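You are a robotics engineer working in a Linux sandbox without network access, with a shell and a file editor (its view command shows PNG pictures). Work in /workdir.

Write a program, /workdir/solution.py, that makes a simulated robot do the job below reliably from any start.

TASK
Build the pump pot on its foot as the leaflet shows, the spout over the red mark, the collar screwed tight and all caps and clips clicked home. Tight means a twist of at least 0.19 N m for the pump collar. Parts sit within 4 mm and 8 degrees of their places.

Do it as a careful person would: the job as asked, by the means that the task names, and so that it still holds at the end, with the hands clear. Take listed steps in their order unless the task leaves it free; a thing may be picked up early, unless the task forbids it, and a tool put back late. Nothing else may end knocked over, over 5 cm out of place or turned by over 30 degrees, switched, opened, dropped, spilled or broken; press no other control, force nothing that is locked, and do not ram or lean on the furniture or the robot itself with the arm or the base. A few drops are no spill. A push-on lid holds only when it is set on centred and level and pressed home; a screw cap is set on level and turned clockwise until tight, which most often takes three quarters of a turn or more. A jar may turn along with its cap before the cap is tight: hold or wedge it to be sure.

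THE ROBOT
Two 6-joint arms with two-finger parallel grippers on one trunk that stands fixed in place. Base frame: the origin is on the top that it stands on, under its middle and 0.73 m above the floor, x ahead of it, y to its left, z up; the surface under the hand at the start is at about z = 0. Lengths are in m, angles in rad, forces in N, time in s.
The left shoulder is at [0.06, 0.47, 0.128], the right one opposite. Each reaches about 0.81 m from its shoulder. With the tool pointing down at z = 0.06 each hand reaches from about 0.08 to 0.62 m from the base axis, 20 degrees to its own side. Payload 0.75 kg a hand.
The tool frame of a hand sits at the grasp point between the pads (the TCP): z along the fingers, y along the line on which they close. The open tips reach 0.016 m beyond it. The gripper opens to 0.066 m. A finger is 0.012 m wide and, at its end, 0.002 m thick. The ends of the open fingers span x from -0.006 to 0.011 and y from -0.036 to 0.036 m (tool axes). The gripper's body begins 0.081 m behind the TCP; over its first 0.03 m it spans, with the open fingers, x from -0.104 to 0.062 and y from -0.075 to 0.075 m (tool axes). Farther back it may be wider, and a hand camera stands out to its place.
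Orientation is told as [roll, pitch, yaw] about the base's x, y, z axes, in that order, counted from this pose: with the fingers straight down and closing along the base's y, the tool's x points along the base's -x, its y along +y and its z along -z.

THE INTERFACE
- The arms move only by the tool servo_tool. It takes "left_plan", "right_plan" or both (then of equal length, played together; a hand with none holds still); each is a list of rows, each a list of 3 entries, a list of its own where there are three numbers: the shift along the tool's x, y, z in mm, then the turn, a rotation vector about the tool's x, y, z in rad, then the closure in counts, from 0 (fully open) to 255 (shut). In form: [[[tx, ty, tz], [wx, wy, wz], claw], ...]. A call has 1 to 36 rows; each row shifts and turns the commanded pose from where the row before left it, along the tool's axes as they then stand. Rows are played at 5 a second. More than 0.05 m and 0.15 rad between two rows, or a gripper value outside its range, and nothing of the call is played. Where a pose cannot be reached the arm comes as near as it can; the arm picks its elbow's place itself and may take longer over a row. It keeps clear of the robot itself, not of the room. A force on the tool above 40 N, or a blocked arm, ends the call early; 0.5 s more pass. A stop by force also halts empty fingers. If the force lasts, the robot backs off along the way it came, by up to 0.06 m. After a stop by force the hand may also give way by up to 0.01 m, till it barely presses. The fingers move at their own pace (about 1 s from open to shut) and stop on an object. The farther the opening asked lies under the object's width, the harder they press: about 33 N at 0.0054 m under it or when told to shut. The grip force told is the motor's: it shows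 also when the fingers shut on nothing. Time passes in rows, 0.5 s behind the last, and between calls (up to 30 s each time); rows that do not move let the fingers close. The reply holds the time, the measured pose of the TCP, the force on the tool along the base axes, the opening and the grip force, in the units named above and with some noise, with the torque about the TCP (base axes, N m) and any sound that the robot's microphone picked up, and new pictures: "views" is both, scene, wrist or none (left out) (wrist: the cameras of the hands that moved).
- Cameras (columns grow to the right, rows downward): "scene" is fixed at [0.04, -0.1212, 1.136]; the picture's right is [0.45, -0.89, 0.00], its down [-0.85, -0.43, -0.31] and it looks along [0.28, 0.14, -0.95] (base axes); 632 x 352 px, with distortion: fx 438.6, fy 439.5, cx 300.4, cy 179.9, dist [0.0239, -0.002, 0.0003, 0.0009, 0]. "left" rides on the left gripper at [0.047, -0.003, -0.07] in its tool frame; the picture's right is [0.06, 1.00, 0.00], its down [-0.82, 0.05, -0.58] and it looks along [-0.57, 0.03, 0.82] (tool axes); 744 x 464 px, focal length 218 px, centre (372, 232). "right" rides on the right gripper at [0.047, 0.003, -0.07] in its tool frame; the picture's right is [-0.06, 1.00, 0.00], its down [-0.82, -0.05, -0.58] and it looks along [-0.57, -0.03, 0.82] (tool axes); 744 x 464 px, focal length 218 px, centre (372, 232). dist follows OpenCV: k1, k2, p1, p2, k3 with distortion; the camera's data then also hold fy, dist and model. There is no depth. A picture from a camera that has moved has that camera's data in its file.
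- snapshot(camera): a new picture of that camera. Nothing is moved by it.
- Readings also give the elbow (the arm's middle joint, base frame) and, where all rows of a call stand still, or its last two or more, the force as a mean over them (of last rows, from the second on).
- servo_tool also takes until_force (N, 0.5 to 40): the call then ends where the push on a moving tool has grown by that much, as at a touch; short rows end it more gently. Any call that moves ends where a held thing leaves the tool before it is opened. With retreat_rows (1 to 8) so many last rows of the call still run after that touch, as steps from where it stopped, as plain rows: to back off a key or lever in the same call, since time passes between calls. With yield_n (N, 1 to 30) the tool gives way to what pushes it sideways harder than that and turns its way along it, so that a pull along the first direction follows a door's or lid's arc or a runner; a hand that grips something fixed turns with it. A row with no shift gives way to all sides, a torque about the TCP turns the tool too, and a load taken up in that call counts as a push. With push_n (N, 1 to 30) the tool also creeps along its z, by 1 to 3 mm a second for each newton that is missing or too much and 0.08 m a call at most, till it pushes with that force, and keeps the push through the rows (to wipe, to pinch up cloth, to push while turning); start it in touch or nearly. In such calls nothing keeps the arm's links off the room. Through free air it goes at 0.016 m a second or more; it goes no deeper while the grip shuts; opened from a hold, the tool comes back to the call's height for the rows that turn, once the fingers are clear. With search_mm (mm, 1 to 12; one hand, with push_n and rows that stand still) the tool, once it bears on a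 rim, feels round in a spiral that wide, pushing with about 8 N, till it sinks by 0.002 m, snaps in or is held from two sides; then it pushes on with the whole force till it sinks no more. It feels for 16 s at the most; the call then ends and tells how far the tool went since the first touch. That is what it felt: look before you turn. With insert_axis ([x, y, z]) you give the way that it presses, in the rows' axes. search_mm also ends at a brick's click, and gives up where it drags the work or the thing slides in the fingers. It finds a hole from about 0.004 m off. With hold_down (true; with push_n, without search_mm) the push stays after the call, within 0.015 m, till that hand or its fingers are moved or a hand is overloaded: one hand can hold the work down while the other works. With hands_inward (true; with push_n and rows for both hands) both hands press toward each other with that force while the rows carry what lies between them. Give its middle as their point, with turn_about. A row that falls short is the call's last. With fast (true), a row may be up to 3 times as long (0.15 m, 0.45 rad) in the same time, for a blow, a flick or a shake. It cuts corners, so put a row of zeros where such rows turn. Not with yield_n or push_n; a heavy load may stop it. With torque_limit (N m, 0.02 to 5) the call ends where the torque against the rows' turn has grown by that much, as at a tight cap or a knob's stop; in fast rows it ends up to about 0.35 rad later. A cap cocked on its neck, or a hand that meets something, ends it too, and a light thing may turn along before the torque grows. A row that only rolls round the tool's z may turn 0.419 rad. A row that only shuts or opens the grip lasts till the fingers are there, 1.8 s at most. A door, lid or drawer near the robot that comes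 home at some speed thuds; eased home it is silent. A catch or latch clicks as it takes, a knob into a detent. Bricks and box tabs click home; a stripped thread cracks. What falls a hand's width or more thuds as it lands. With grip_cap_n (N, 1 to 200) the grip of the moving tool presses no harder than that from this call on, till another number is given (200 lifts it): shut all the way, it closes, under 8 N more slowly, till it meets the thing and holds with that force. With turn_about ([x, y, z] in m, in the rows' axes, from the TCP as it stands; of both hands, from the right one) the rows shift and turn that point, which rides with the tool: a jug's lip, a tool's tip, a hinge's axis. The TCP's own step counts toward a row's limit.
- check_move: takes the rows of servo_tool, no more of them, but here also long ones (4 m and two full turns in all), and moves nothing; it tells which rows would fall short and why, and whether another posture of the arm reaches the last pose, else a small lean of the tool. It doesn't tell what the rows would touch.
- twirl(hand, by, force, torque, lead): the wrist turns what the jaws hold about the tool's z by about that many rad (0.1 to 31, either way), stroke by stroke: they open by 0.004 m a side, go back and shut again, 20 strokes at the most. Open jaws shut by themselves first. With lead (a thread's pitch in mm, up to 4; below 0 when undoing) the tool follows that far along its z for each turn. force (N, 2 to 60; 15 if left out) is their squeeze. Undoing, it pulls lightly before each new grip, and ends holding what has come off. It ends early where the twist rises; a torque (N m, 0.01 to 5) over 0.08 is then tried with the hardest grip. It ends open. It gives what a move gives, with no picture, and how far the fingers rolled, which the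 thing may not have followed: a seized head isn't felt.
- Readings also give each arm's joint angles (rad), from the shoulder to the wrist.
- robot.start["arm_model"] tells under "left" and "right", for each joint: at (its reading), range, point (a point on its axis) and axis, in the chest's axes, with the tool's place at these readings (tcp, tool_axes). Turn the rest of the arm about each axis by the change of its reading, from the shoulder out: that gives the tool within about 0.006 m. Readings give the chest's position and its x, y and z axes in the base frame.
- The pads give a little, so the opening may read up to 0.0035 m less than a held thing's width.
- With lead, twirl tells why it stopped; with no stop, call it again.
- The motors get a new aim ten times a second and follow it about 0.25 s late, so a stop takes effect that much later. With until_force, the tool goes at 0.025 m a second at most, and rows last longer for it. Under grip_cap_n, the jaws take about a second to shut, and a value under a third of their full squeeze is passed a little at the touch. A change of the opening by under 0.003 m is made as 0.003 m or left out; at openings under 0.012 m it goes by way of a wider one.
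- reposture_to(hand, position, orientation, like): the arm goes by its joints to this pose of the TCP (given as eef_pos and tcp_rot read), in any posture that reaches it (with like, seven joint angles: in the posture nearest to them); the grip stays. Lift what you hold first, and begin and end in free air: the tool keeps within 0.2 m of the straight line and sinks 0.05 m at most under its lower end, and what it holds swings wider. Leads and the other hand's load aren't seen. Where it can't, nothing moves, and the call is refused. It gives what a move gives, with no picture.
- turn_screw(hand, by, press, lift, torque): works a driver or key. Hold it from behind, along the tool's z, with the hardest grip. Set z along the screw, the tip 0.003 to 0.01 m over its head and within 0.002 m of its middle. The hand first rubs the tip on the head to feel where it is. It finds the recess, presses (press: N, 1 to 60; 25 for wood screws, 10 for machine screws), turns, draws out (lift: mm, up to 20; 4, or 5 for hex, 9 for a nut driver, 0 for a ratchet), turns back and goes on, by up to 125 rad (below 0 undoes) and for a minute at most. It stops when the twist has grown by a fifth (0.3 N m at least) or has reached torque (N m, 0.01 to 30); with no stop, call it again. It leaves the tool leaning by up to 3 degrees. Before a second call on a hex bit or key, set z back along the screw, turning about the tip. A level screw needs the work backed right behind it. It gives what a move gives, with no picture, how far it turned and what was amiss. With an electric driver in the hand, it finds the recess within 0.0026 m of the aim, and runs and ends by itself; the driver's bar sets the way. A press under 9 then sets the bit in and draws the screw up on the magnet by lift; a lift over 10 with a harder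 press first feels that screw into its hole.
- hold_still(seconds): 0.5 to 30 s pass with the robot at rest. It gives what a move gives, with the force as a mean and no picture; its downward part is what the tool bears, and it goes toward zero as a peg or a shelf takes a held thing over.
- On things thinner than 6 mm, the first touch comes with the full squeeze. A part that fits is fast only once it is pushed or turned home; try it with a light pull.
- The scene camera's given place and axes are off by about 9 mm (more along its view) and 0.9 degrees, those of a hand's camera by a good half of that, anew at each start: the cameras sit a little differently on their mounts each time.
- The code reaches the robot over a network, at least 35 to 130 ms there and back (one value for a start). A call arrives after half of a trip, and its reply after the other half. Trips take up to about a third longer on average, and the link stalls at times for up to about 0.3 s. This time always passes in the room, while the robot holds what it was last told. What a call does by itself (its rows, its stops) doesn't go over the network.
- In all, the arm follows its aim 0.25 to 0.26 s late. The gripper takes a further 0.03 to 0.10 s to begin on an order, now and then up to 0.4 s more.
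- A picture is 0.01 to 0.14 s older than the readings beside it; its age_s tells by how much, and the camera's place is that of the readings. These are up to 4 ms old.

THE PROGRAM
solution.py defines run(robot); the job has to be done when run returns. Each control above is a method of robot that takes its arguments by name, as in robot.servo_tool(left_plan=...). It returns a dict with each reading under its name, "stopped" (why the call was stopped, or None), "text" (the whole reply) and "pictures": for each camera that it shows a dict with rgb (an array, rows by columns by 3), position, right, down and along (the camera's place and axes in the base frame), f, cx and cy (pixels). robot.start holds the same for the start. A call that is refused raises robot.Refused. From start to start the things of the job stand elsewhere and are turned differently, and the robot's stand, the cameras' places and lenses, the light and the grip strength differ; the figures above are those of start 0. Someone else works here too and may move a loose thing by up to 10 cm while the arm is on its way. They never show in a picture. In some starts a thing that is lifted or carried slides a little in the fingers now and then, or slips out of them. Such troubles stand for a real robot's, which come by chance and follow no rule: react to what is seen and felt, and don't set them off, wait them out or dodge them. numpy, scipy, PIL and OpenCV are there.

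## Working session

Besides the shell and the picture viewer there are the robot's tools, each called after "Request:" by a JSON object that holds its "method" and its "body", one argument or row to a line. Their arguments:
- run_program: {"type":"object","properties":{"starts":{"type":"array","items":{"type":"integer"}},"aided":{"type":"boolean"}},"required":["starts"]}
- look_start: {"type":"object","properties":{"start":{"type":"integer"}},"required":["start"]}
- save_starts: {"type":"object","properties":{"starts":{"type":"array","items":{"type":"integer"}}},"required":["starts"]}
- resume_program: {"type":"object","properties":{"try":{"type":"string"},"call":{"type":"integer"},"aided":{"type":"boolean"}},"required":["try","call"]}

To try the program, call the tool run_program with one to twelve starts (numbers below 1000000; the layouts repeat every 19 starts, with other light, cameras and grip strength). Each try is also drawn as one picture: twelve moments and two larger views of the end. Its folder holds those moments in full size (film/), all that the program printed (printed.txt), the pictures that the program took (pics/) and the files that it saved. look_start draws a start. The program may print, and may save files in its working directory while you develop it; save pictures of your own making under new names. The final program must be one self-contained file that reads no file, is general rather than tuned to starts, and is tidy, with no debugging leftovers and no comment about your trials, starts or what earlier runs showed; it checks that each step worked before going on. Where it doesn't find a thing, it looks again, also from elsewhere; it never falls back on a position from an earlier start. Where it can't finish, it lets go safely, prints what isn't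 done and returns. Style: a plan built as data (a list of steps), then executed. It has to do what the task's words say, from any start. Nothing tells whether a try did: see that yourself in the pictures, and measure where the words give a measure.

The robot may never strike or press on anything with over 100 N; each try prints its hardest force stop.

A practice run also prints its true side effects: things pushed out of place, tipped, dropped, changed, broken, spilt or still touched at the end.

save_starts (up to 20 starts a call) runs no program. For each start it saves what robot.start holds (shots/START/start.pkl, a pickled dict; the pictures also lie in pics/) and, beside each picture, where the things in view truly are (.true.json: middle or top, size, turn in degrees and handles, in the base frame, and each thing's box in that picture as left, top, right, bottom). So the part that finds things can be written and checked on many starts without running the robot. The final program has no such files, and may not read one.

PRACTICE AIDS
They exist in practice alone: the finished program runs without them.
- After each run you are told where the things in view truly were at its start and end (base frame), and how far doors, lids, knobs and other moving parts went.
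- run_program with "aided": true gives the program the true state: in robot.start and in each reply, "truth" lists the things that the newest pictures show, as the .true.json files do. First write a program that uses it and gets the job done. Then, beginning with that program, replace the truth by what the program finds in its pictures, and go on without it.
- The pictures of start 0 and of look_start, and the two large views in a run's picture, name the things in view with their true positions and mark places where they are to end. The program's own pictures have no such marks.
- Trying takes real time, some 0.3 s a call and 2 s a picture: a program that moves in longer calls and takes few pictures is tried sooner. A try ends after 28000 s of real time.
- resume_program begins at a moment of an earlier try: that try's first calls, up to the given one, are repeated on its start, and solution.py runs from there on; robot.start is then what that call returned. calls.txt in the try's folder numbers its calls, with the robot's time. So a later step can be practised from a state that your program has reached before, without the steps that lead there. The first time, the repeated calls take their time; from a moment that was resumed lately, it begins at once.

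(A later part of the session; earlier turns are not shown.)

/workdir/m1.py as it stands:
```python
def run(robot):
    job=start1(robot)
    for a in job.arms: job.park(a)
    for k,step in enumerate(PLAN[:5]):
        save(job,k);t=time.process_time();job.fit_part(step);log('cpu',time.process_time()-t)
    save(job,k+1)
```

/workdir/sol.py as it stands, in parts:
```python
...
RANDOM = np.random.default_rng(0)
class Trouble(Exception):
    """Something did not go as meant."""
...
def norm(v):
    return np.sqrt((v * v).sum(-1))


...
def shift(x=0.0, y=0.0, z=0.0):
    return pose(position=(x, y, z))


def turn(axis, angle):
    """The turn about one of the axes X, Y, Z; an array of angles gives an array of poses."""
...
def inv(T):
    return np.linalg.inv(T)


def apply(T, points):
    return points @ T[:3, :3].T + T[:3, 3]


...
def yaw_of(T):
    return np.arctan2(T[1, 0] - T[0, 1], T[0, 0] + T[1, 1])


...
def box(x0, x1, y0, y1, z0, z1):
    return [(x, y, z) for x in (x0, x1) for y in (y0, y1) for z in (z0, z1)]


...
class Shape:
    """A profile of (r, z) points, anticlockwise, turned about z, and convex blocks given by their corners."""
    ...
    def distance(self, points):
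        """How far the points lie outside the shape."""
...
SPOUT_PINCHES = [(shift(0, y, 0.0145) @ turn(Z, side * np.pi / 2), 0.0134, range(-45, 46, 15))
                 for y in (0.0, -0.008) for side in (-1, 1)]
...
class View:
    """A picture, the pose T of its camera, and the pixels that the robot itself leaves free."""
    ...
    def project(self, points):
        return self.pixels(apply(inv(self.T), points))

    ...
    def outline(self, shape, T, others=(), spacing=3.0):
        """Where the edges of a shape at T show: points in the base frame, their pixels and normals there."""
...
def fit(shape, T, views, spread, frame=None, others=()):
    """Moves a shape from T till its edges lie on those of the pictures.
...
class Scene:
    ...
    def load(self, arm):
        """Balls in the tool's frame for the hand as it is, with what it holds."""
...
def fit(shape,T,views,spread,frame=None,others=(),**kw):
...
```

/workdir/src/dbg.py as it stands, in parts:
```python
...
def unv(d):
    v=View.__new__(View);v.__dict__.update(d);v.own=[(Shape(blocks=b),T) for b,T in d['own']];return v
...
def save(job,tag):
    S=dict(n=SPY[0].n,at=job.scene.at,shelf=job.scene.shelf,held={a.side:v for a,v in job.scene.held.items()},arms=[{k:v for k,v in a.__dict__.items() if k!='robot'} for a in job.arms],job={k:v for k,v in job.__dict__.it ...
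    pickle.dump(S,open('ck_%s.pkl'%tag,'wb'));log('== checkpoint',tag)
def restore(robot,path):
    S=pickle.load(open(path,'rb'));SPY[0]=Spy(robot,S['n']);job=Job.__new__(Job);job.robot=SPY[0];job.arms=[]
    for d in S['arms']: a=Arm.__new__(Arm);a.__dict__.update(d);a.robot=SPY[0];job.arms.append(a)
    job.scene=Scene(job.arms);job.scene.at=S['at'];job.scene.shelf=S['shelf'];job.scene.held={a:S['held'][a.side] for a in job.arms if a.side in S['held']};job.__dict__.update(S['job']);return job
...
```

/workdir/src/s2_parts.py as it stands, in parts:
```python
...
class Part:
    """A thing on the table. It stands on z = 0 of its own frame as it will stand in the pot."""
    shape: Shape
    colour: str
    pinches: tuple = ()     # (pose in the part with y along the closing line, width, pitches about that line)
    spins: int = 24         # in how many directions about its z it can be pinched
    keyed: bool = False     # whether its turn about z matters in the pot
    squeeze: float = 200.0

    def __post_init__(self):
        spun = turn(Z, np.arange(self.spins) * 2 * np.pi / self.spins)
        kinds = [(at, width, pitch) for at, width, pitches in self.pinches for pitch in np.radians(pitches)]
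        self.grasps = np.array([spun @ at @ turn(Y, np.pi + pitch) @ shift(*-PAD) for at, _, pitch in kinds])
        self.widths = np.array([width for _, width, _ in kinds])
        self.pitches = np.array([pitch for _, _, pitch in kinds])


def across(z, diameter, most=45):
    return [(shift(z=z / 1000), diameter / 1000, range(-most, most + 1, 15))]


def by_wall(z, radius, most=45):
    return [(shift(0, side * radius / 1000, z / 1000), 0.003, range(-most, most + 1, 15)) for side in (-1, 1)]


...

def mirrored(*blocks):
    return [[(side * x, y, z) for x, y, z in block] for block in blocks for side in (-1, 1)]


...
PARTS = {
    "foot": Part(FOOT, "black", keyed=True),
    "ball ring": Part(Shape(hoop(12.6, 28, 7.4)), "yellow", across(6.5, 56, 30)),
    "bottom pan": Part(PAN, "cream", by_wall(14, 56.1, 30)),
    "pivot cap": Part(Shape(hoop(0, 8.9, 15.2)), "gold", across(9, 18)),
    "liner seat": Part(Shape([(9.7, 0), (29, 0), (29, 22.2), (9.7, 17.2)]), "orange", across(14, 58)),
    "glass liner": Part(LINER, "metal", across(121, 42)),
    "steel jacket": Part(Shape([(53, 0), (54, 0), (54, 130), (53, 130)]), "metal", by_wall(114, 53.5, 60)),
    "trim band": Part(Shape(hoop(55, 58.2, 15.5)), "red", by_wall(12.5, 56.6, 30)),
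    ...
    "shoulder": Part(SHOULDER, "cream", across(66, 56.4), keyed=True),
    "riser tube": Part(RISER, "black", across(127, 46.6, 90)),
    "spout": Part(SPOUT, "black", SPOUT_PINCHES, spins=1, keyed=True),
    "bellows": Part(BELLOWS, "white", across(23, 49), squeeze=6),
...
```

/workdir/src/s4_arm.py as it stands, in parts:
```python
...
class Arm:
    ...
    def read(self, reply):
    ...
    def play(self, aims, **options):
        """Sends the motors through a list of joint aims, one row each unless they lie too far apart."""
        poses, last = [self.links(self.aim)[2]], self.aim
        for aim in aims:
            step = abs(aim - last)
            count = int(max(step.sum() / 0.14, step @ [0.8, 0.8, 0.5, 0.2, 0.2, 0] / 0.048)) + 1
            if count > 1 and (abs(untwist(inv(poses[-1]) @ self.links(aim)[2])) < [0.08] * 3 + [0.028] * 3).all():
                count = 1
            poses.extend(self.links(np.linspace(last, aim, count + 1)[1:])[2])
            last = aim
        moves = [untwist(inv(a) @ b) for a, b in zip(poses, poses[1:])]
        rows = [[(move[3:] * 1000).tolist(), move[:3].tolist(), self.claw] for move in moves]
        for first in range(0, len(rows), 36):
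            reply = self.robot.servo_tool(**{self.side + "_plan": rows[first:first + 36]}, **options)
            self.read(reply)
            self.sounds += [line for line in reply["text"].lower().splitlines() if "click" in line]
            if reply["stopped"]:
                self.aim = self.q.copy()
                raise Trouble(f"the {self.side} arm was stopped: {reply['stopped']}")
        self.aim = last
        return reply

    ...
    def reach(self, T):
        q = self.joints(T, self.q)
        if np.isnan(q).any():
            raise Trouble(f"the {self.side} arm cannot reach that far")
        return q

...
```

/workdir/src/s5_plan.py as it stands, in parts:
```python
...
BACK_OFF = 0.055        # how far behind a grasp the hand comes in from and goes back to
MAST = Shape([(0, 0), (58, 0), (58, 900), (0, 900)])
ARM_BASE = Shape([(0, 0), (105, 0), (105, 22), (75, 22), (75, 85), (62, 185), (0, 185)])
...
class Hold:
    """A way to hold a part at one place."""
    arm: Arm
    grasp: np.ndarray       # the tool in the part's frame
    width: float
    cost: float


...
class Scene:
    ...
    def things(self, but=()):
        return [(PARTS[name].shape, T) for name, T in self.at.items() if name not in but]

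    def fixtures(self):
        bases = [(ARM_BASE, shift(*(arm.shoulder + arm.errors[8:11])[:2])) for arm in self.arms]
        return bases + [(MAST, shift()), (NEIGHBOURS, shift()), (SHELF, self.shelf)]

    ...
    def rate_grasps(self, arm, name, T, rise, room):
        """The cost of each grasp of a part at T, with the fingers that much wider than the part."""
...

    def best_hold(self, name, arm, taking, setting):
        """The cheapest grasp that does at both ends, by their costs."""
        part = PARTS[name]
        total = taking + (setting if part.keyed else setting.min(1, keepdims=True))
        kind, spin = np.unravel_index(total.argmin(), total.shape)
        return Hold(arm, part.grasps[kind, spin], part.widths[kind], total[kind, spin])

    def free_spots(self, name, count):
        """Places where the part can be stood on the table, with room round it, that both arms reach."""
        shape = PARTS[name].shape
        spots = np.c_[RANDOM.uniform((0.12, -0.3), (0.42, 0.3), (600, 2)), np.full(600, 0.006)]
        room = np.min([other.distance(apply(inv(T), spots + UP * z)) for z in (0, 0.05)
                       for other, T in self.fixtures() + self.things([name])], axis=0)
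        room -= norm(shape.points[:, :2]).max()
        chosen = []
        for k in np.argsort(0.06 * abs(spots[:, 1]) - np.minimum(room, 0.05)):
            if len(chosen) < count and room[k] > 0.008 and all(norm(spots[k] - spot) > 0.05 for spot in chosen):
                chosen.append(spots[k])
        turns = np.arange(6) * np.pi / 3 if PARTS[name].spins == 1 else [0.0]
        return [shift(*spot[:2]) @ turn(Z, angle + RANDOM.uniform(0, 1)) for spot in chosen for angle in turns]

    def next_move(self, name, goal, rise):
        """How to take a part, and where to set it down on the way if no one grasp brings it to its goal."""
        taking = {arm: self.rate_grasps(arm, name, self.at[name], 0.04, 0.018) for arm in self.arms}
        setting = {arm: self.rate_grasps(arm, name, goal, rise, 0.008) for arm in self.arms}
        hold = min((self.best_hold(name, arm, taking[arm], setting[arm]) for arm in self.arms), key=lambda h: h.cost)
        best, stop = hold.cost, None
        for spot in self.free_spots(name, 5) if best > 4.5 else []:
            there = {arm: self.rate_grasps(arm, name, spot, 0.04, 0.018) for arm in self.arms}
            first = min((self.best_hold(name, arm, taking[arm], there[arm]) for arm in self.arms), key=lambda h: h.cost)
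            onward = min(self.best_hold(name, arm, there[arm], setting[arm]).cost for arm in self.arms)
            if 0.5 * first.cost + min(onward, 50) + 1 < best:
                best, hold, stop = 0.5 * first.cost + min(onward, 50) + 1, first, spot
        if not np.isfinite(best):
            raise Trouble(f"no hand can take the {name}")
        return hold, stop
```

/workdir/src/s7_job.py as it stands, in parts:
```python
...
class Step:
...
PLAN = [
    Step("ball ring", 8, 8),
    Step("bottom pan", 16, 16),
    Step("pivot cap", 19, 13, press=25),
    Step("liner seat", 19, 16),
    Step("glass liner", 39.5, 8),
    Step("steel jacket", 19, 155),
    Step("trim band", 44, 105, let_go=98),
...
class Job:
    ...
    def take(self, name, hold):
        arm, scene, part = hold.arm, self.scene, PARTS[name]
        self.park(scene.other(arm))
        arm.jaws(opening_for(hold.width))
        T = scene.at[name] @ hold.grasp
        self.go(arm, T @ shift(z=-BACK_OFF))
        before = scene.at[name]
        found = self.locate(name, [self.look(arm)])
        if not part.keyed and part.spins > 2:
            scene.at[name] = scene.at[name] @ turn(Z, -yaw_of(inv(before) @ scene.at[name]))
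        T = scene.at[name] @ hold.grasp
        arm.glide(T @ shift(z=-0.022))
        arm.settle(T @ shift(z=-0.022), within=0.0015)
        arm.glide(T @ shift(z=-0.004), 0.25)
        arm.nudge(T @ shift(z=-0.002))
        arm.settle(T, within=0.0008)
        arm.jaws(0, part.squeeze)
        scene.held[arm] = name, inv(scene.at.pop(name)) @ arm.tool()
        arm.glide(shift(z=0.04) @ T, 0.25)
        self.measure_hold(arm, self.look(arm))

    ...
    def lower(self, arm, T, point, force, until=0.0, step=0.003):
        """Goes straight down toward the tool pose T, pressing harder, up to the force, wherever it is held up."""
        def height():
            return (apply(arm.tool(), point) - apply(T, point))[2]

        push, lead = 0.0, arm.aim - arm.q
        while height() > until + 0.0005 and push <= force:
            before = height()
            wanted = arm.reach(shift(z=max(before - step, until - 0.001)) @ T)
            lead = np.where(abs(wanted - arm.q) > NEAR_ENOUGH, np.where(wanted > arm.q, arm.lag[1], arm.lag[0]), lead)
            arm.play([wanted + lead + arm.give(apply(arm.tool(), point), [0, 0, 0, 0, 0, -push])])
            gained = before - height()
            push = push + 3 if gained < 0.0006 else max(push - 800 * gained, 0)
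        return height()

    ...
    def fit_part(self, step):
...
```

View /workdir/v/a.png

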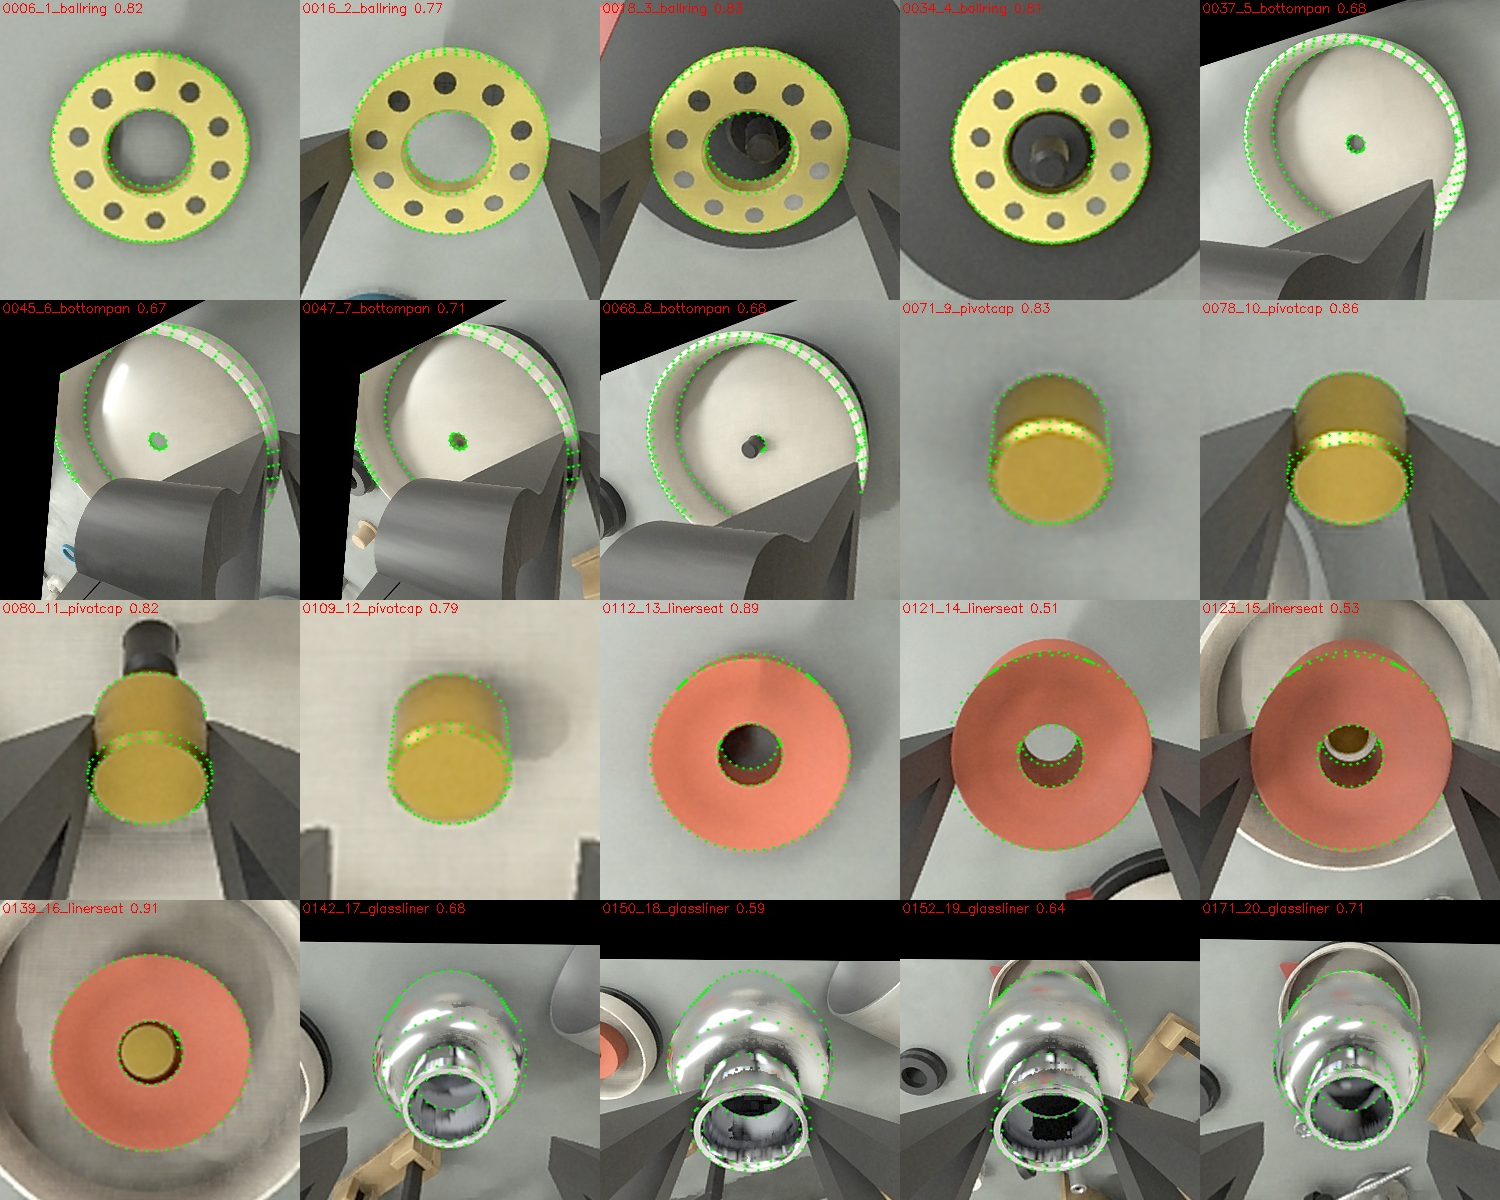

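```bash
cd /workdir; python - <<'E'
import json,glob,pickle
for s in range(19):
    fs=glob.glob(f'shots/{s}/pics/*.true.json');T={}
    for f in fs:
        d=json.load(open(f))
        for t in (d if isinstance(d,list) else d.get('things',d)): T[t['name']]=t
    if s==1: print(T['steel jacket'],T['pouring spout'],T['riser tube'],sep='\n')
    print(s,*['%s %s y%s t%s sz%s|'%(n[:6],T[n]['centre'],T[n].get('yaw'),T[n].get('tilt'),[round(x*1e3) for x in T[n]['size']]) for n in('steel jacket','pouring spout','riser tube') if n in T])
E
```

```text
0 steel  [0.4, 0.467, 0.054] y-97.0 t90 sz[108, 108, 130]| pourin [0.269, 0.231, 0.007] y-138.0 t90 sz[14, 54, 20]| riser  [0.458, -0.214, 0.015] y38.0 t81 sz[47, 47, 134]|
{'name': 'steel jacket', 'centre': [0.409, 0.377, 0.054], 'size': [0.108, 0.108, 0.13], 'yaw': 125.0, 'tilt': 90, 'foot_top_z': [0.0, 0.108], 'box': [452, 119, 590, 277]}
{'name': 'pouring spout', 'centre': [0.07, -0.072, 0.007], 'size': [0.014, 0.054, 0.02], 'yaw': 136.0, 'tilt': 90, 'foot_top_z': [0.0, 0.014]}
{'name': 'riser tube', 'centre': [0.48, -0.088, 0.017], 'size': [0.047, 0.047, 0.134], 'yaw': -19.0, 'tilt': 83, 'foot_top_z': [-0.019, 0.052], 'box': [64, 170, 163, 209]}
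1 steel  [0.409, 0.377, 0.054] y125.0 t90 sz[108, 108, 130]| pourin [0.07, -0.072, 0.007] y136.0 t90 sz[14, 54, 20]| riser  [0.48, -0.088, 0.017] y-19.0 t83 sz[47, 47, 134]|
2 steel  [0.457, 0.411, 0.054] y66.0 t90 sz[108, 108, 130]| pourin [0.075, -0.252, 0.007] y-42.0 t90 sz[14, 54, 20]| riser  [0.177, -0.102, 0.015] y-110.0 t81 sz[47, 47, 134]|
3 steel  [0.436, 0.397, 0.054] y-110.0 t90 sz[108, 108, 130]| pourin [0.349, -0.326, 0.007] y-180.0 t90 sz[14, 54, 20]| riser  [0.462, -0.164, 0.015] y148.0 t81 sz[47, 47, 134]|
4 steel  [0.46, 0.48, 0.054] y-97.0 t90 sz[108, 108, 130]| pourin [0.36, 0.225, 0.007] y112.0 t90 sz[14, 54, 20]| riser  [0.52, -0.195, 0.015] y101.0 t81 sz[47, 47, 134]|
5 steel  [0.506, 0.464, 0.054] y4.0 t90 sz[108, 108, 130]| pourin [0.553, -0.21, 0.007] y-149.0 t90 sz[14, 54, 20]| riser  [0.118, -0.217, 0.015] y143.0 t81 sz[47, 47, 134]|
6 steel  [0.481, 0.478, 0.054] y-42.0 t90 sz[108, 108, 130]| pourin [0.217, -0.216, 0.007] y78.0 t90 sz[14, 54, 20]| riser  [0.133, -0.226, 0.015] y138.0 t81 sz[47, 47, 134]|
7 steel  [0.488, 0.577, 0.054] y-104.0 t90 sz[108, 108, 130]| pourin [0.186, 0.082, 0.007] y-79.0 t90 sz[14, 54, 20]| riser  [0.38, -0.143, 0.015] y-170.0 t81 sz[47, 47, 134]|
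8 steel  [0.442, 0.367, 0.054] y-170.0 t90 sz[108, 108, 130]| pourin [0.261, -0.406, 0.007] y-144.0 t90 sz[14, 54, 20]| riser  [0.472, -0.215, 0.014] y108.0 t81 sz[47, 47, 134]|
9 steel  [0.443, 0.516, 0.054] y88.0 t90 sz[108, 108, 130]| pourin [0.097, -0.208, 0.007] y77.0 t90 sz[14, 54, 20]| riser  [0.348, 0.244, 0.014] y-108.0 t81 sz[47, 47, 134]|
10 steel  [0.456, 0.386, 0.054] y-97.0 t90 sz[108, 108, 130]| pourin [0.239, 0.13, 0.007] y-47.0 t90 sz[14, 54, 20]| riser  [0.146, -0.058, 0.017] y59.0 t84 sz[47, 47, 134]|
11 steel  [0.547, 0.275, 0.054] y173.0 t90 sz[108, 108, 130]| pourin [0.43, -0.385, 0.007] y-174.0 t90 sz[14, 54, 20]| riser  [0.21, -0.168, 0.015] y73.0 t81 sz[47, 47, 134]|
12 steel  [0.461, 0.478, 0.054] y83.0 t90 sz[108, 108, 130]| pourin [0.202, 0.135, 0.007] y88.0 t90 sz[14, 54, 20]| riser  [0.344, -0.023, 0.014] y-79.0 t81 sz[47, 47, 134]|
13 steel  [0.543, 0.416, 0.054] y23.0 t90 sz[108, 108, 130]| pourin [0.19, -0.44, 0.007] y-119.0 t90 sz[14, 54, 20]| riser  [0.412, -0.297, 0.015] y22.0 t81 sz[47, 47, 134]|
14 steel  [0.505, 0.469, 0.054] y156.0 t90 sz[108, 108, 130]| pourin [0.418, -0.063, 0.01] y-87.0 t0 sz[14, 54, 20]| riser  [0.489, -0.055, 0.014] y111.0 t81 sz[47, 47, 134]|
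15 steel  [0.463, 0.348, 0.054] y-108.0 t90 sz[108, 108, 130]| pourin [0.13, -0.361, 0.007] y-16.0 t90 sz[14, 54, 20]| riser  [0.388, 0.09, 0.015] y75.0 t81 sz[47, 47, 134]|
16 steel  [0.505, 0.508, 0.054] y65.0 t90 sz[108, 108, 130]| pourin [0.404, -0.22, 0.007] y-132.0 t90 sz[14, 54, 20]| riser  [0.54, -0.203, 0.015] y-73.0 t81 sz[47, 47, 134]|
17 steel  [0.47, 0.482, 0.054] y172.0 t90 sz[108, 108, 130]| pourin [0.442, 0.179, 0.007] y-160.0 t90 sz[14, 54, 20]| riser  [0.507, -0.206, 0.015] y-107.0 t81 sz[47, 47, 134]|
18 steel  [0.451, 0.393, 0.054] y-122.0 t90 sz[108, 108, 130]| pourin [0.366, -0.285, 0.007] y-38.0 t90 sz[14, 54, 20]| riser  [0.216, -0.231, 0.015] y-56.0 t81 sz[47, 47, 134]|
```

```bash
cd /workdir; ls v/ | head -50; cat v/all.txt | head -5 | cut -c1-600
```

```text
V1.pkl
V2.pkl
a.png
all.txt
b.png
c.png
leaf0.png
leaf1.png
leaf2.png
leaf3.png
s0.png
s1.png
s2.png
s3.png
dict_keys(['stopped', 'text', 'clock', 'left_eef_pos', 'left_tcp_rot', 'left_force', 'left_ft_torque', 'left_width', 'left_gripper_force', 'left_joint angles', 'left_elbow', 'right_eef_pos', 'right_tcp_rot', 'right_force', 'right_ft_torque', 'right_width', 'right_gripper_force', 'right_joint angles', 'right_elbow', 'chest position', 'chest axes', 'pictures', 'arm_model'])
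turntable foot 19
    0 [0.263, 0.023, 0.016] [0.12, 0.132, 0.032] -89.0 0 [0.0, 0.032] 
    1 [0.312, 0.067, 0.016] [0.12, 0.132, 0.032] -81.0 0 [0.0, 0.032] 
    2 [0.253, 0.091, 0.016] [0.12, 0.132, 0.032] -14.0 0 [0.0, 0.032] 
```

```bash
cd /workdir; cat src/s[0-9]*.py src/dbg.py > sol.py; python - <<'E'
from sol import *
import glob
ims=[]
for s in (1,5,7,8):
    st=pickle.load(open(f'shots/{s}/start.pkl','rb'));v=View(st['pictures']['scene'])
    im=cv2.resize(v.rgb,None,fx=1,fy=1)[...,::-1].copy();im=(255*(im/255)**.7).astype('uint8')
    for z in (0,.1,.2,.3):
        u=v.project(np.array([[0,0,z]]))[0];cv2.circle(im,(int(u[0]),int(u[1])),2,(0,0,255),-1)
    ims.append(cv2.resize(im,(632,352)))
for f in sorted(glob.glob('runs/012*/fits/*.pkl')):
    n,T,vs,*_=pickle.load(open(f,'rb'));v=unv(vs[0]);u=v.project(np.array([[0,0,0.05]]))[0]
    if 0<u[0]<744 and 0<u[1]<464 and len(ims)<6:
        im=(255*(v.rgb[...,::-1]/255)**.7).astype('uint8').copy();print(f,u)
        for z in (0,.1,.2,.3):
            u=v.project(np.array([[0,0,z]]))[0];cv2.circle(im,(int(u[0]),int(u[1])),2,(0,0,255),-1)
        ims.append(cv2.resize(im,(632,352)))
while len(ims)%2: ims.append(ims[0]*0)
cv2.imwrite('v/a.png',np.vstack([np.hstack(ims[i:i+2]) for i in range(0,len(ims),2)]))
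E
```

```text
runs/012_start1/fits/0112_13_linerseat.pkl [ 26.6 283.2]
```

View /workdir/v/a.png

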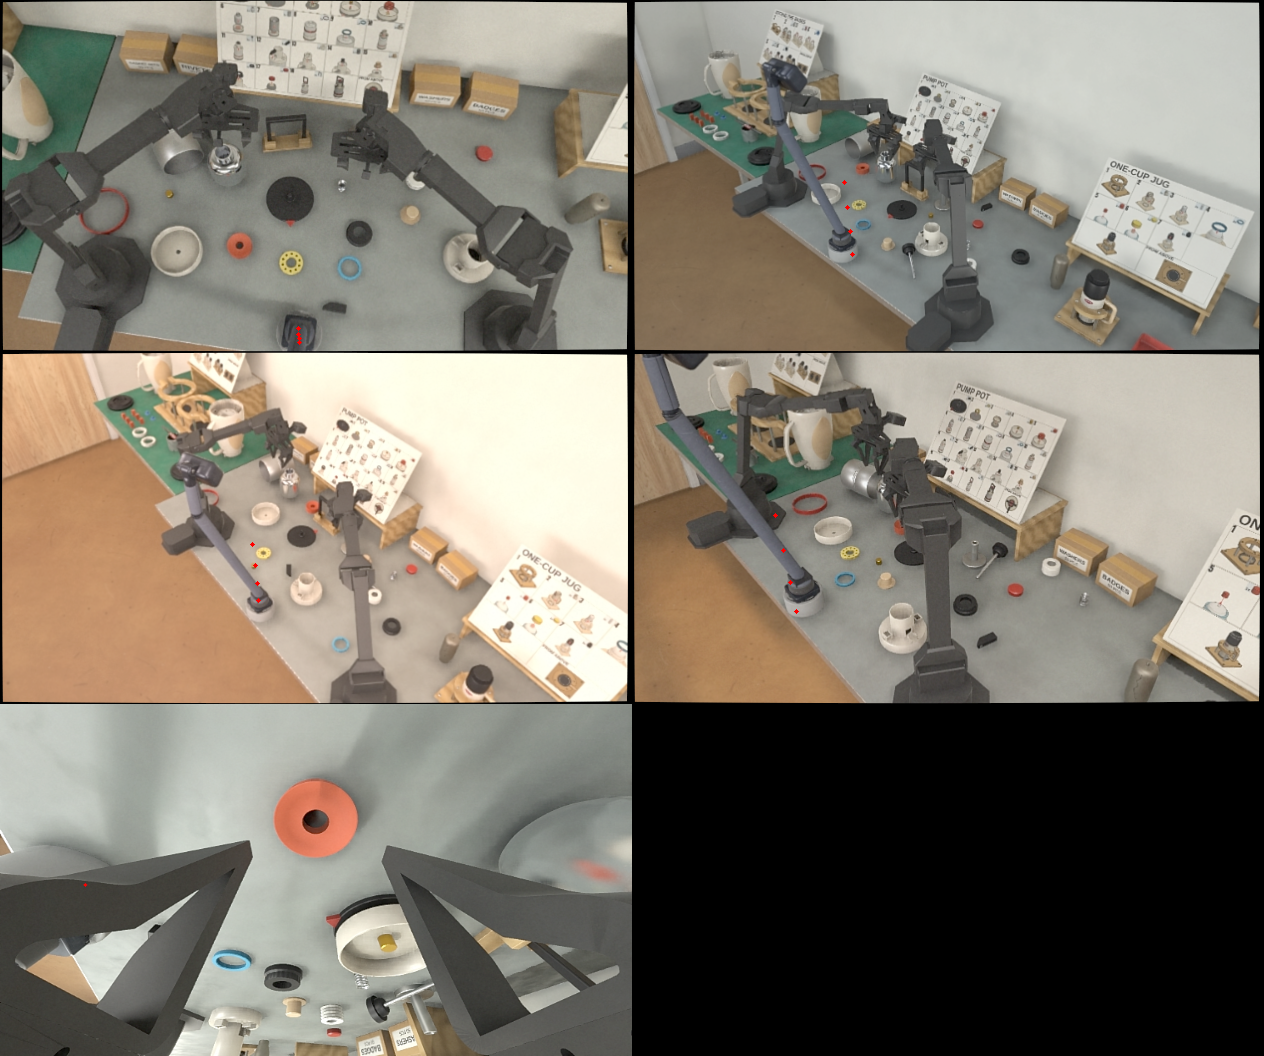

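```bash
cd /workdir; cat > t4.py <<'E'
from sol import *
B=Shape([(0,0),(48,0),(48,48),(40,50),(34,112),(0,112)]);P=Shape([(0,0),(23,0),(23,500),(0,500)])
ims=[]
for s in (5,7,8,1,2,3):
    st=pickle.load(open(f'shots/{s}/start.pkl','rb'));v=View(st['pictures']['scene'])
    T=shift();r=fit(B,T,[v],[.005,.005,.005,.015,.015,.002]);print(s,v.T[:3,3]*1e3,r.T[:3,3]*1e3,r.match)
    u=v.project(np.array([[0,0,.1]]))[0];k=5
    M=np.array([[k,0,250-k*u[0]],[0,k,300-k*u[1]]]);im=cv2.warpAffine(v.rgb[...,::-1],M,(500,500),flags=cv2.INTER_CUBIC);im=(255*(im/255)**.7).astype('uint8')
    for sh,TT in ((B,r.T),(P,r.T@shift(z=.1)@turn(Y,np.radians(-22)))):
        for w in v.outline(sh,TT)[1]: cv2.circle(im,tuple((M@[*w,1]).astype(int).tolist()),1,(0,255,0),-1)
    ims.append(im)
cv2.imwrite('v/a.png',np.vstack([np.hstack(ims[i:i+3]) for i in range(0,len(ims),3)]))
E
python t4.py
```

```text
5 [ -750.  -1047.2  1138.5] [-19.1  31.8   0.6] 0.5287173198737875
7 [-495.4 -860.9 1421.8] [22.3  1.5  0. ] 0.3209399183748666
8 [-343.9 -919.4  894.3] [29.1 14.   0.9] 0.4846006832669156
1 [ -78.1  -13.3 1126.8] [6.1 1.3 0.1] 0.5313041537861016
2 [-209.9 -188.6 1437.7] [-2.5  4.5 -0.2] 0.4707995869130655
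3 [-194.7  211.3 1438.6] [ 7.2 -8.   0. ] 0.43793126189477244
```

View /workdir/v/a.png

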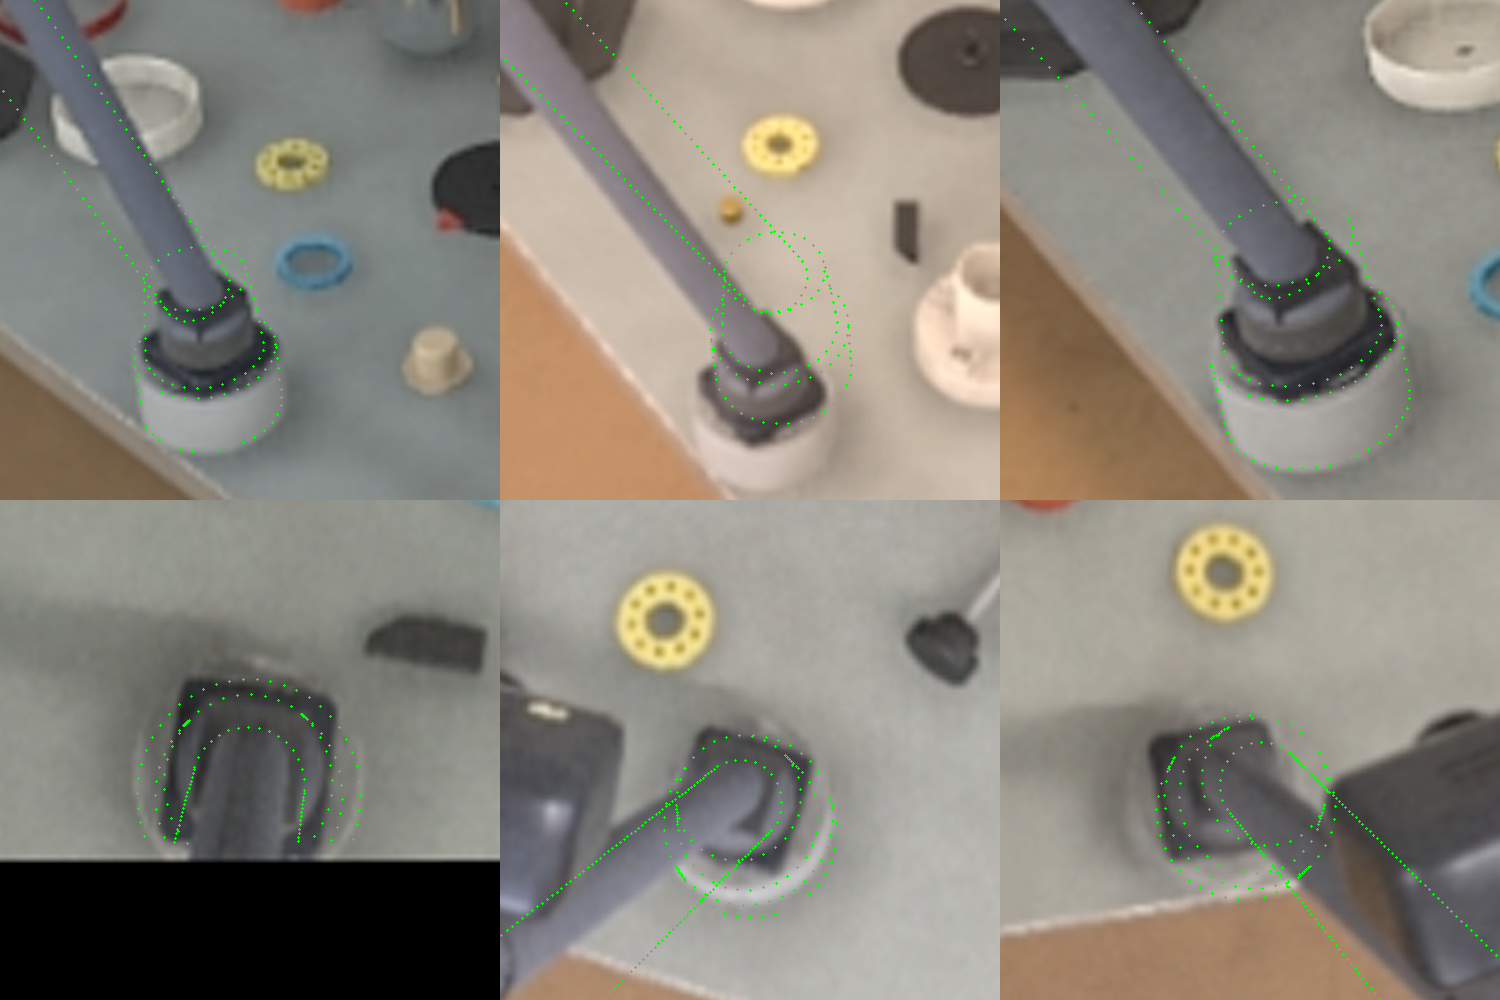

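```bash
cd /workdir; python - <<'E'
import re
def sub(f,a,b):
    s=open(f).read();assert s.count(a)==1,(f,a,s.count(a));open(f,'w').write(s.replace(a,b))
sub('src/s5_plan.py',"MAST = Shape([(0, 0), (58, 0), (58, 900), (0, 900)])",
"MAST = Shape([(0, 0), (50, 0), (50, 50), (42, 62), (38, 105), (0, 105)],\n             [box(-26, 26, -26, 26, 95, 96) + box(-260, -100, -60, 60, 699, 700)])")
sub('src/s2_parts.py',"    squeeze: float = 200.0\n","    squeeze: float = 200.0\n    rests: tuple = (np.eye(4),)     # the poses in which it can lie on the table\n    flip: np.ndarray = None         # the turn, end for end, after which it is the same\n")
sub('src/s2_parts.py',"across(14, 58)),","across(14, 58), squeeze=6),")
sub('src/s2_parts.py',"by_wall(114, 53.5, 60)),","by_wall(116, 53.5, 60),\n                         rests=(np.eye(4), lying(54, 90, 65)), flip=shift(z=0.13) @ turn(X, np.pi)),")
sub('src/s2_parts.py',"across(127, 46.6, 90)),","across(127, 46.6, 90), rests=(lying(13.6, 80.8, 67),)),")
sub('src/s2_parts.py',"spins=1, keyed=True),","spins=1, keyed=True,\n                  rests=(np.eye(4), lying(6.7, 90, 9), lying(6.7, -90, 9))),")
sub('src/s2_parts.py',"def mirrored(",'''def lying(height, lean, along):
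    """The pose of a part whose z leans by so many degrees, with the point so far along it at that height."""
    return shift(z=height / 1000) @ turn(Y, np.radians(lean)) @ shift(z=-along / 1000)


def mirrored(''')
s=open('src/s5_plan.py').read();i=s.index("    def free_spots")
s=s[:i]+'''    def free_spots(self, name, count):
        """Poses in which the part can be put on the table, with room round it, where both arms reach."""
        part = PARTS[name]
        rest = part.rests[0]
        spots = np.c_[RANDOM.uniform((0.12, -0.3), (0.42, 0.3), (600, 2)), np.full(600, 0.006)]
        angles = RANDOM.uniform(0, 2 * np.pi, 600)
        outline = apply(rest, part.shape.points[::len(part.shape.points) // 40 + 1])
        points = (outline @ turn(Z, -angles)[:, :3, :3] + spots[:, None]).reshape(-1, 3)
        room = np.full(len(points), 0.05)
        for shape, T in self.fixtures() + self.things([name]):
            near = norm(points - apply(T, shape.middle)) < shape.radius + 0.05
            room[near] = np.minimum(room[near], shape.distance(apply(inv(T), points[near])))
            if shape.radius < part.shape.radius:
                room.reshape(600, -1)[norm(spots - T[:3, 3]) < norm(outline[:, :2]).max()] = 0
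        room = room.reshape(600, -1).min(1)
        order = np.argsort(0.06 * abs(spots[:, 1]) - room + RANDOM.uniform(0, 0.02, 600))
        return [shift(*spots[k, :2]) @ turn(Z, angles[k]) @ rest for k in order if room[k] > 0.01][:count]

    def next_move(self, name, goal, rise):
        """How to take a part, and where to set it down on the way if no one grasp brings it to its goal."""
        part = PARTS[name]
        taking = []
        for alike in [np.eye(4)] + [part.flip] * (part.flip is not None):
            taking += [(arm, self.at[name] @ alike, self.rate_grasps(arm, name, self.at[name] @ alike, 0.04, 0.018))
                       for arm in self.arms]

        def best_to(costs):
            return min((self.best_hold(name, arm, T, first, costs[arm]) for arm, T, first in taking),
                       key=lambda hold: hold.cost)

        setting = {arm: self.rate_grasps(arm, name, goal, rise, 0.008) for arm in self.arms}
        hold = best_to(setting)
        best, stop = hold.cost, None
        for spot in self.free_spots(name, 8 if part.spins > 2 and len(part.rests) == 1 else 24) if best > 4.5 else []:
            there = {arm: self.rate_grasps(arm, name, spot, 0.04, 0.018) for arm in self.arms}
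            first = best_to(there)
            onward = min(self.best_hold(name, arm, spot, there[arm], setting[arm]).cost for arm in self.arms)
            if 0.5 * first.cost + min(onward, 50) + 1 < best:
                best, hold, stop = 0.5 * first.cost + min(onward, 50) + 1, first, spot
        if not np.isfinite(best):
            raise Trouble(f"no hand can take the {name}")
        self.at[name] = hold.start
        return hold, stop
'''
s=s.replace("def best_hold(self, name, arm, taking, setting):","def best_hold(self, name, arm, start, taking, setting):").replace("return Hold(arm, part.grasps","return Hold(arm, start, part.grasps").replace("    arm: Arm\n","    arm: Arm\n    start: np.ndarray       # the pose of the part\n")
open('src/s5_plan.py','w').write(s)
sub('src/s4_arm.py','''[line for line in reply["text"].lower().splitlines() if "click" in line]''','''[line for line in reply["text"].splitlines() if line.startswith("heard")]''')
sub('src/s7_job.py',"        push, lead = 0.0, arm.aim - arm.q\n        while height() > until + 0.0005 and push <= force:","        push, lead, arm.sounds = 0.0, arm.aim - arm.q, []\n        while height() > until + 0.0005 and push <= force and not arm.sounds:")
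sub('src/s7_job.py',"        if not part.keyed and part.spins > 2:\n            scene.at[name] = scene.at[name] @ turn(Z, -yaw_of(inv(before) @ scene.at[name]))","        if not part.keyed and part.spins > 2:\n            scene.at[name] = scene.at[name] @ turn(Z, -yaw_of(inv(before) @ scene.at[name]))")
sub('src/s7_job.py','''Step("pivot cap", 19, 13, press=25),
    Step("liner seat", 19, 16),
    Step("glass liner", 39.5, 8),
    Step("steel jacket", 19, 155),''','''Step("pivot cap", 20, 12, press=25),
    Step("liner seat", 19.5, 16),
    Step("glass liner", 38, 8),
    Step("steel jacket", 19, 155),''')
E
cat t3.py
```

```text
import pickle,time,cProfile
exec(open('solution.py').read())
st=pickle.load(open('shots/1/start.pkl','rb'));st['truth']=pickle.load(open('v/V2.pkl','rb'))[0][0].d['truth'] if 0 else [e for e in pickle.load(open('runs/006_start1/LOG.pkl','rb')) if not isinstance(e,tuple)][0]['truth']
import json
st['truth']=json.load(open('shots/1/pics/000_scene.true.json'))['things']
class R: start=st;Refused=Exception
job=start1(R)
for a in job.arms: a.q=a.home.copy();print(a.tool()[:3,3]*1e3)
for s in PLAN:
    t=time.time();goal=job.place_of(s)
    try: job.scene.next_move(s.part,shift(z=s.let_go/1e3)@goal,(s.entry-s.let_go+15)/1e3)
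    except Trouble as e: print(e)
    job.scene.at[s.part]=goal;print('   %.1fs'%(time.time()-t))
```

```bash
cd /workdir; sed -i "s/^job=start1(R)/job=start1(R);LOGF[0]=None/" t3.py; ./mk m1.py; python t3.py 2>&1 | paste - - | cut -c1-170
```

```text
[347.1 468.  284.6]	[ 347.7 -472.6  286.8]
[0 0] next_move ball ring left w56 cost 1.4 pitch 0 stop None	   0.2s
[0 0] next_move bottom pan left w3 cost 1.1 pitch 0 stop None	   0.2s
[0 0] next_move pivot cap left w18 cost 1.4 pitch 15 stop None	   0.1s
[0 0] next_move liner seat left w58 cost 1.4 pitch 0 stop None	   0.2s
[0 0] next_move glass liner left w42 cost 1.2 pitch 15 stop None	   0.1s
[0 0] next_move steel jacket left w3 cost 3.1 pitch 15 stop None	   0.1s
[0 0] next_move trim band left w3 cost 1.2 pitch 0 stop None	   0.1s
[0 0] next_move neck seal left w55 cost 1.8 pitch 15 stop None	   0.1s
[0 0] next_move shoulder right w56 cost 2.4 pitch 45 stop None	   0.1s
[0 0] next_move riser tube right w47 cost 2.1 pitch 45 stop [168.5 105.7]	   0.6s
no hand can take the spout	   1.5s
[0 0] next_move bellows right w49 cost 2.5 pitch 30 stop None	   0.1s
[0 0] next_move spring right w22 cost 0.9 pitch 15 stop [125.9   2.1]	   0.8s
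[0 0] next_move push plate right w30 cost 2.2 pitch 45 stop None	   0.1s
[0 0] next_move collar left w56 cost 2.0 pitch 15 stop None	   0.1s
[0 0] next_move press cap right w42 cost 2.9 pitch 45 stop None	   0.1s
[0 0] next_move handle left w12 cost 1.6 pitch 30 stop None	   0.0s
```

```bash
cd /workdir; cat > ed.py <<'E'
def sub(f,a,b):
    f='/workdir/src/'+{'1':'s1_geom','2':'s2_parts','3':'s3_see','4':'s4_arm','5':'s5_plan','6':'s6_survey','7':'s7_job','d':'dbg'}[str(f)]+'.py'
    s=open(f).read();assert s.count(a)==1,(f,a,s.count(a));open(f,'w').write(s.replace(a,b))
E
python - <<'E'
from ed import sub
sub(2,"SPOUT_PINCHES += [(shift(0, 0, 0.005) @ turn(Z, half), 0.0534, range(-75, 76, 5)) for half in (0, np.pi)]",
"""SPOUT_PINCHES += [(turn(Z, half) @ shift(0.0038 * np.sin(np.radians(pitch)), 0, 0.0048 + 0.0038 * np.cos(np.radians(pitch))),
                   0.0534, [pitch]) for half in (0, np.pi) for pitch in (-60, -52, -45, -38, -30, 30, 38, 45, 52, 60)]
SPOUT_PINCHES += [(shift(0, 0.004, 0.0092) @ turn(Y, side * np.pi / 2) @ turn(Z, half * np.pi / 2), 0.0185, range(-45, 46, 15))
                  for side in (-1, 1) for half in (-1, 1)]""")
sub(5,"def free_spots(self, name, count):","def free_spots(self, name, rest, count):")
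sub(5,"        rest = part.rests[0]\n","")
sub(5,"""        for spot in self.free_spots(name, 8 if part.spins > 2 and len(part.rests) == 1 else 24) if best > 4.5 else []:
            there = {arm: self.rate_grasps(arm, name, spot, 0.04, 0.018) for arm in self.arms}
            first = best_to(there)
            onward = min(self.best_hold(name, arm, spot, there[arm], setting[arm]).cost for arm in self.arms)
            if 0.5 * first.cost + min(onward, 50) + 1 < best:
                best, hold, stop = 0.5 * first.cost + min(onward, 50) + 1, first, spot
""","""        for rest in part.rests:
            for spot in self.free_spots(name, rest, 20) if best > (4.5 if rest is part.rests[0] else 60) else []:
                there = {arm: self.rate_grasps(arm, name, spot, 0.04, 0.018) for arm in self.arms}
                first = best_to(there)
                onward = min(self.best_hold(name, arm, spot, there[arm], setting[arm]).cost for arm in self.arms)
                if 0.5 * first.cost + min(onward, 50) + 1 < best:
                    best, hold, stop = 0.5 * first.cost + min(onward, 50) + 1, first, spot
""")
E
cat > m1.py <<'E'
def run(robot):
    job=restore(robot,'/workdir/runs/012_start1/ck_5.pkl')
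    for k,step in list(enumerate(PLAN))[5:9]:
        job.fit_part(step);save(job,k+1)
E
./mk m1.py; python t3.py 2>&1 | paste - - | cut -c1-170 | tail -9
```

```text
[0 0] next_move shoulder right w56 cost 2.4 pitch 45 stop None	   0.1s
[0 0] next_move riser tube right w47 cost 2.1 pitch 45 stop [168.5 105.7]	   0.9s
[0 0] next_move spout right w53 cost 2.8 pitch 38 stop [154.7 -60.2]	   0.9s
[0 0] next_move bellows right w49 cost 2.5 pitch 30 stop None	   0.1s
[0 0] next_move spring right w22 cost 0.8 pitch 15 stop [136.9 -13.7]	   1.5s
[0 0] next_move push plate right w30 cost 2.2 pitch 45 stop None	   0.1s
[0 0] next_move collar left w56 cost 2.0 pitch 15 stop None	   0.1s
[0 0] next_move press cap right w42 cost 2.9 pitch 45 stop None	   0.1s
[0 0] next_move handle left w12 cost 1.6 pitch 30 stop None	   0.0s
```

Request:
{"method": "resume_program", "body": {
  "try": "012_start1",
  "call": 171,
  "aided": true
}}

```text
start 1: the program crashed; ended at 373 s after 117 calls; force stops 0; side effects: pp seal is still touched; picture: runs/013_start1/film.png
truly, at the start (base frame, m): turntable foot middle [0.312, 0.067, 0.016], turned -81.0 degrees; ball ring middle [0.159, 0.042, 0.004], turned 76.0 degrees; bottom pan middle [0.146, 0.313, 0.014], turned 157.0 degrees; liner seat middle [0.18, 0.169, 0.012], turned -67.0 degrees; wide glass liner middle [0.363, 0.23, 0.067], turned 179.0 degrees; trim band middle [0.22, 0.516, 0.008], turned 157.0 degrees; neck seal middle [0.166, -0.097, 0.004], turned -69.0 degrees; riser tube middle [0.48, -0.088, 0.017], turned -19.0 degrees; pump bellows middle [0.413, -0.241, 0.014], turned 139.0 degrees; pump spring middle [0.368, -0.056, 0.014], turned 47.0 degrees; push plate middle [0.32, -0.232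, 0.014], turned -126.0 degrees; pivot cap middle [0.287, 0.368, 0.008], turned -79.0 degrees; steel jacket middle [0.409, 0.377, 0.054], turned 125.0 degrees; pot shoulder middle [0.229, -0.375, 0.041], turned 137.0 degrees; pouring spout middle [0.07, -0.072, 0.007], turned 136.0 degrees; pump collar middle [0.253, -0.111, 0.011], turned -91.0 degrees
truly, at the end (base frame, m): turntable foot middle [0.312, 0.067, 0.016], turned -81.0 degrees; bottom pan middle [0.319, 0.068, 0.03], turned 160.0 degrees; liner seat middle [0.318, 0.068, 0.032], turned -98.0 degrees; wide glass liner middle [0.315, -0.125, 0.048], turned -155.0 degrees; trim band middle [0.293, -0.069, 0.058], turned -160.0 degrees; neck seal middle [0.166, -0.099, 0.044], turned -70.0 degrees; riser tube middle [0.48, -0.088, 0.017], turned -19.0 degrees; pump bellows middle [0.413, -0.241, 0.014], turned 139.0 degrees; pump spring middle [0.384, -0.053, 0.014], turned 39.0 degrees; push plate middle [0.32, -0.232, 0.014], turned -126.0 degrees; pivot cap middle [0.318, 0.068, 0.028], turned -156.0 degrees; steel jacket middle [0.298, -0.083, 0.057], turned -161.0 degrees; pot shoulder middle [0.229, -0.375, 0.041], turned 137.0 degrees; pouring spout middle [0.07, -0.072, 0.007], turned 136.0 degrees; pump collar middle [0.235, -0.119, 0.011], turned -92.0 degrees; press cap middle [0.513, -0.413, 0.007], turned -100.0 degrees
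Traceback (most recent call last):
  File "solution.py", line 1090, in run
    job.fit_part(step);save(job,k+1)
    ~~~~~~~~~~~~^^^^^^
  File "solution.py", line 997, in fit_part
    return self.set_down(hold.arm, goal, entry, let_go, step.press)
           ~~~~~~~~~~~~~^^^^^^^^^^^^^^^^^^^^^^^^^^^^^^^^^^^^^^^^^^^
  File "solution.py", line 973, in set_down
    goal = self.aim_at(arm, shift(z=let_go) @ goal, entry - let_go + 0.015)
  File "solution.py", line 952, in aim_at
    raise Trouble(f"the hand has no room to set the {name} down")
<run_path>.Trouble: the hand has no room to set the neck seal down
```

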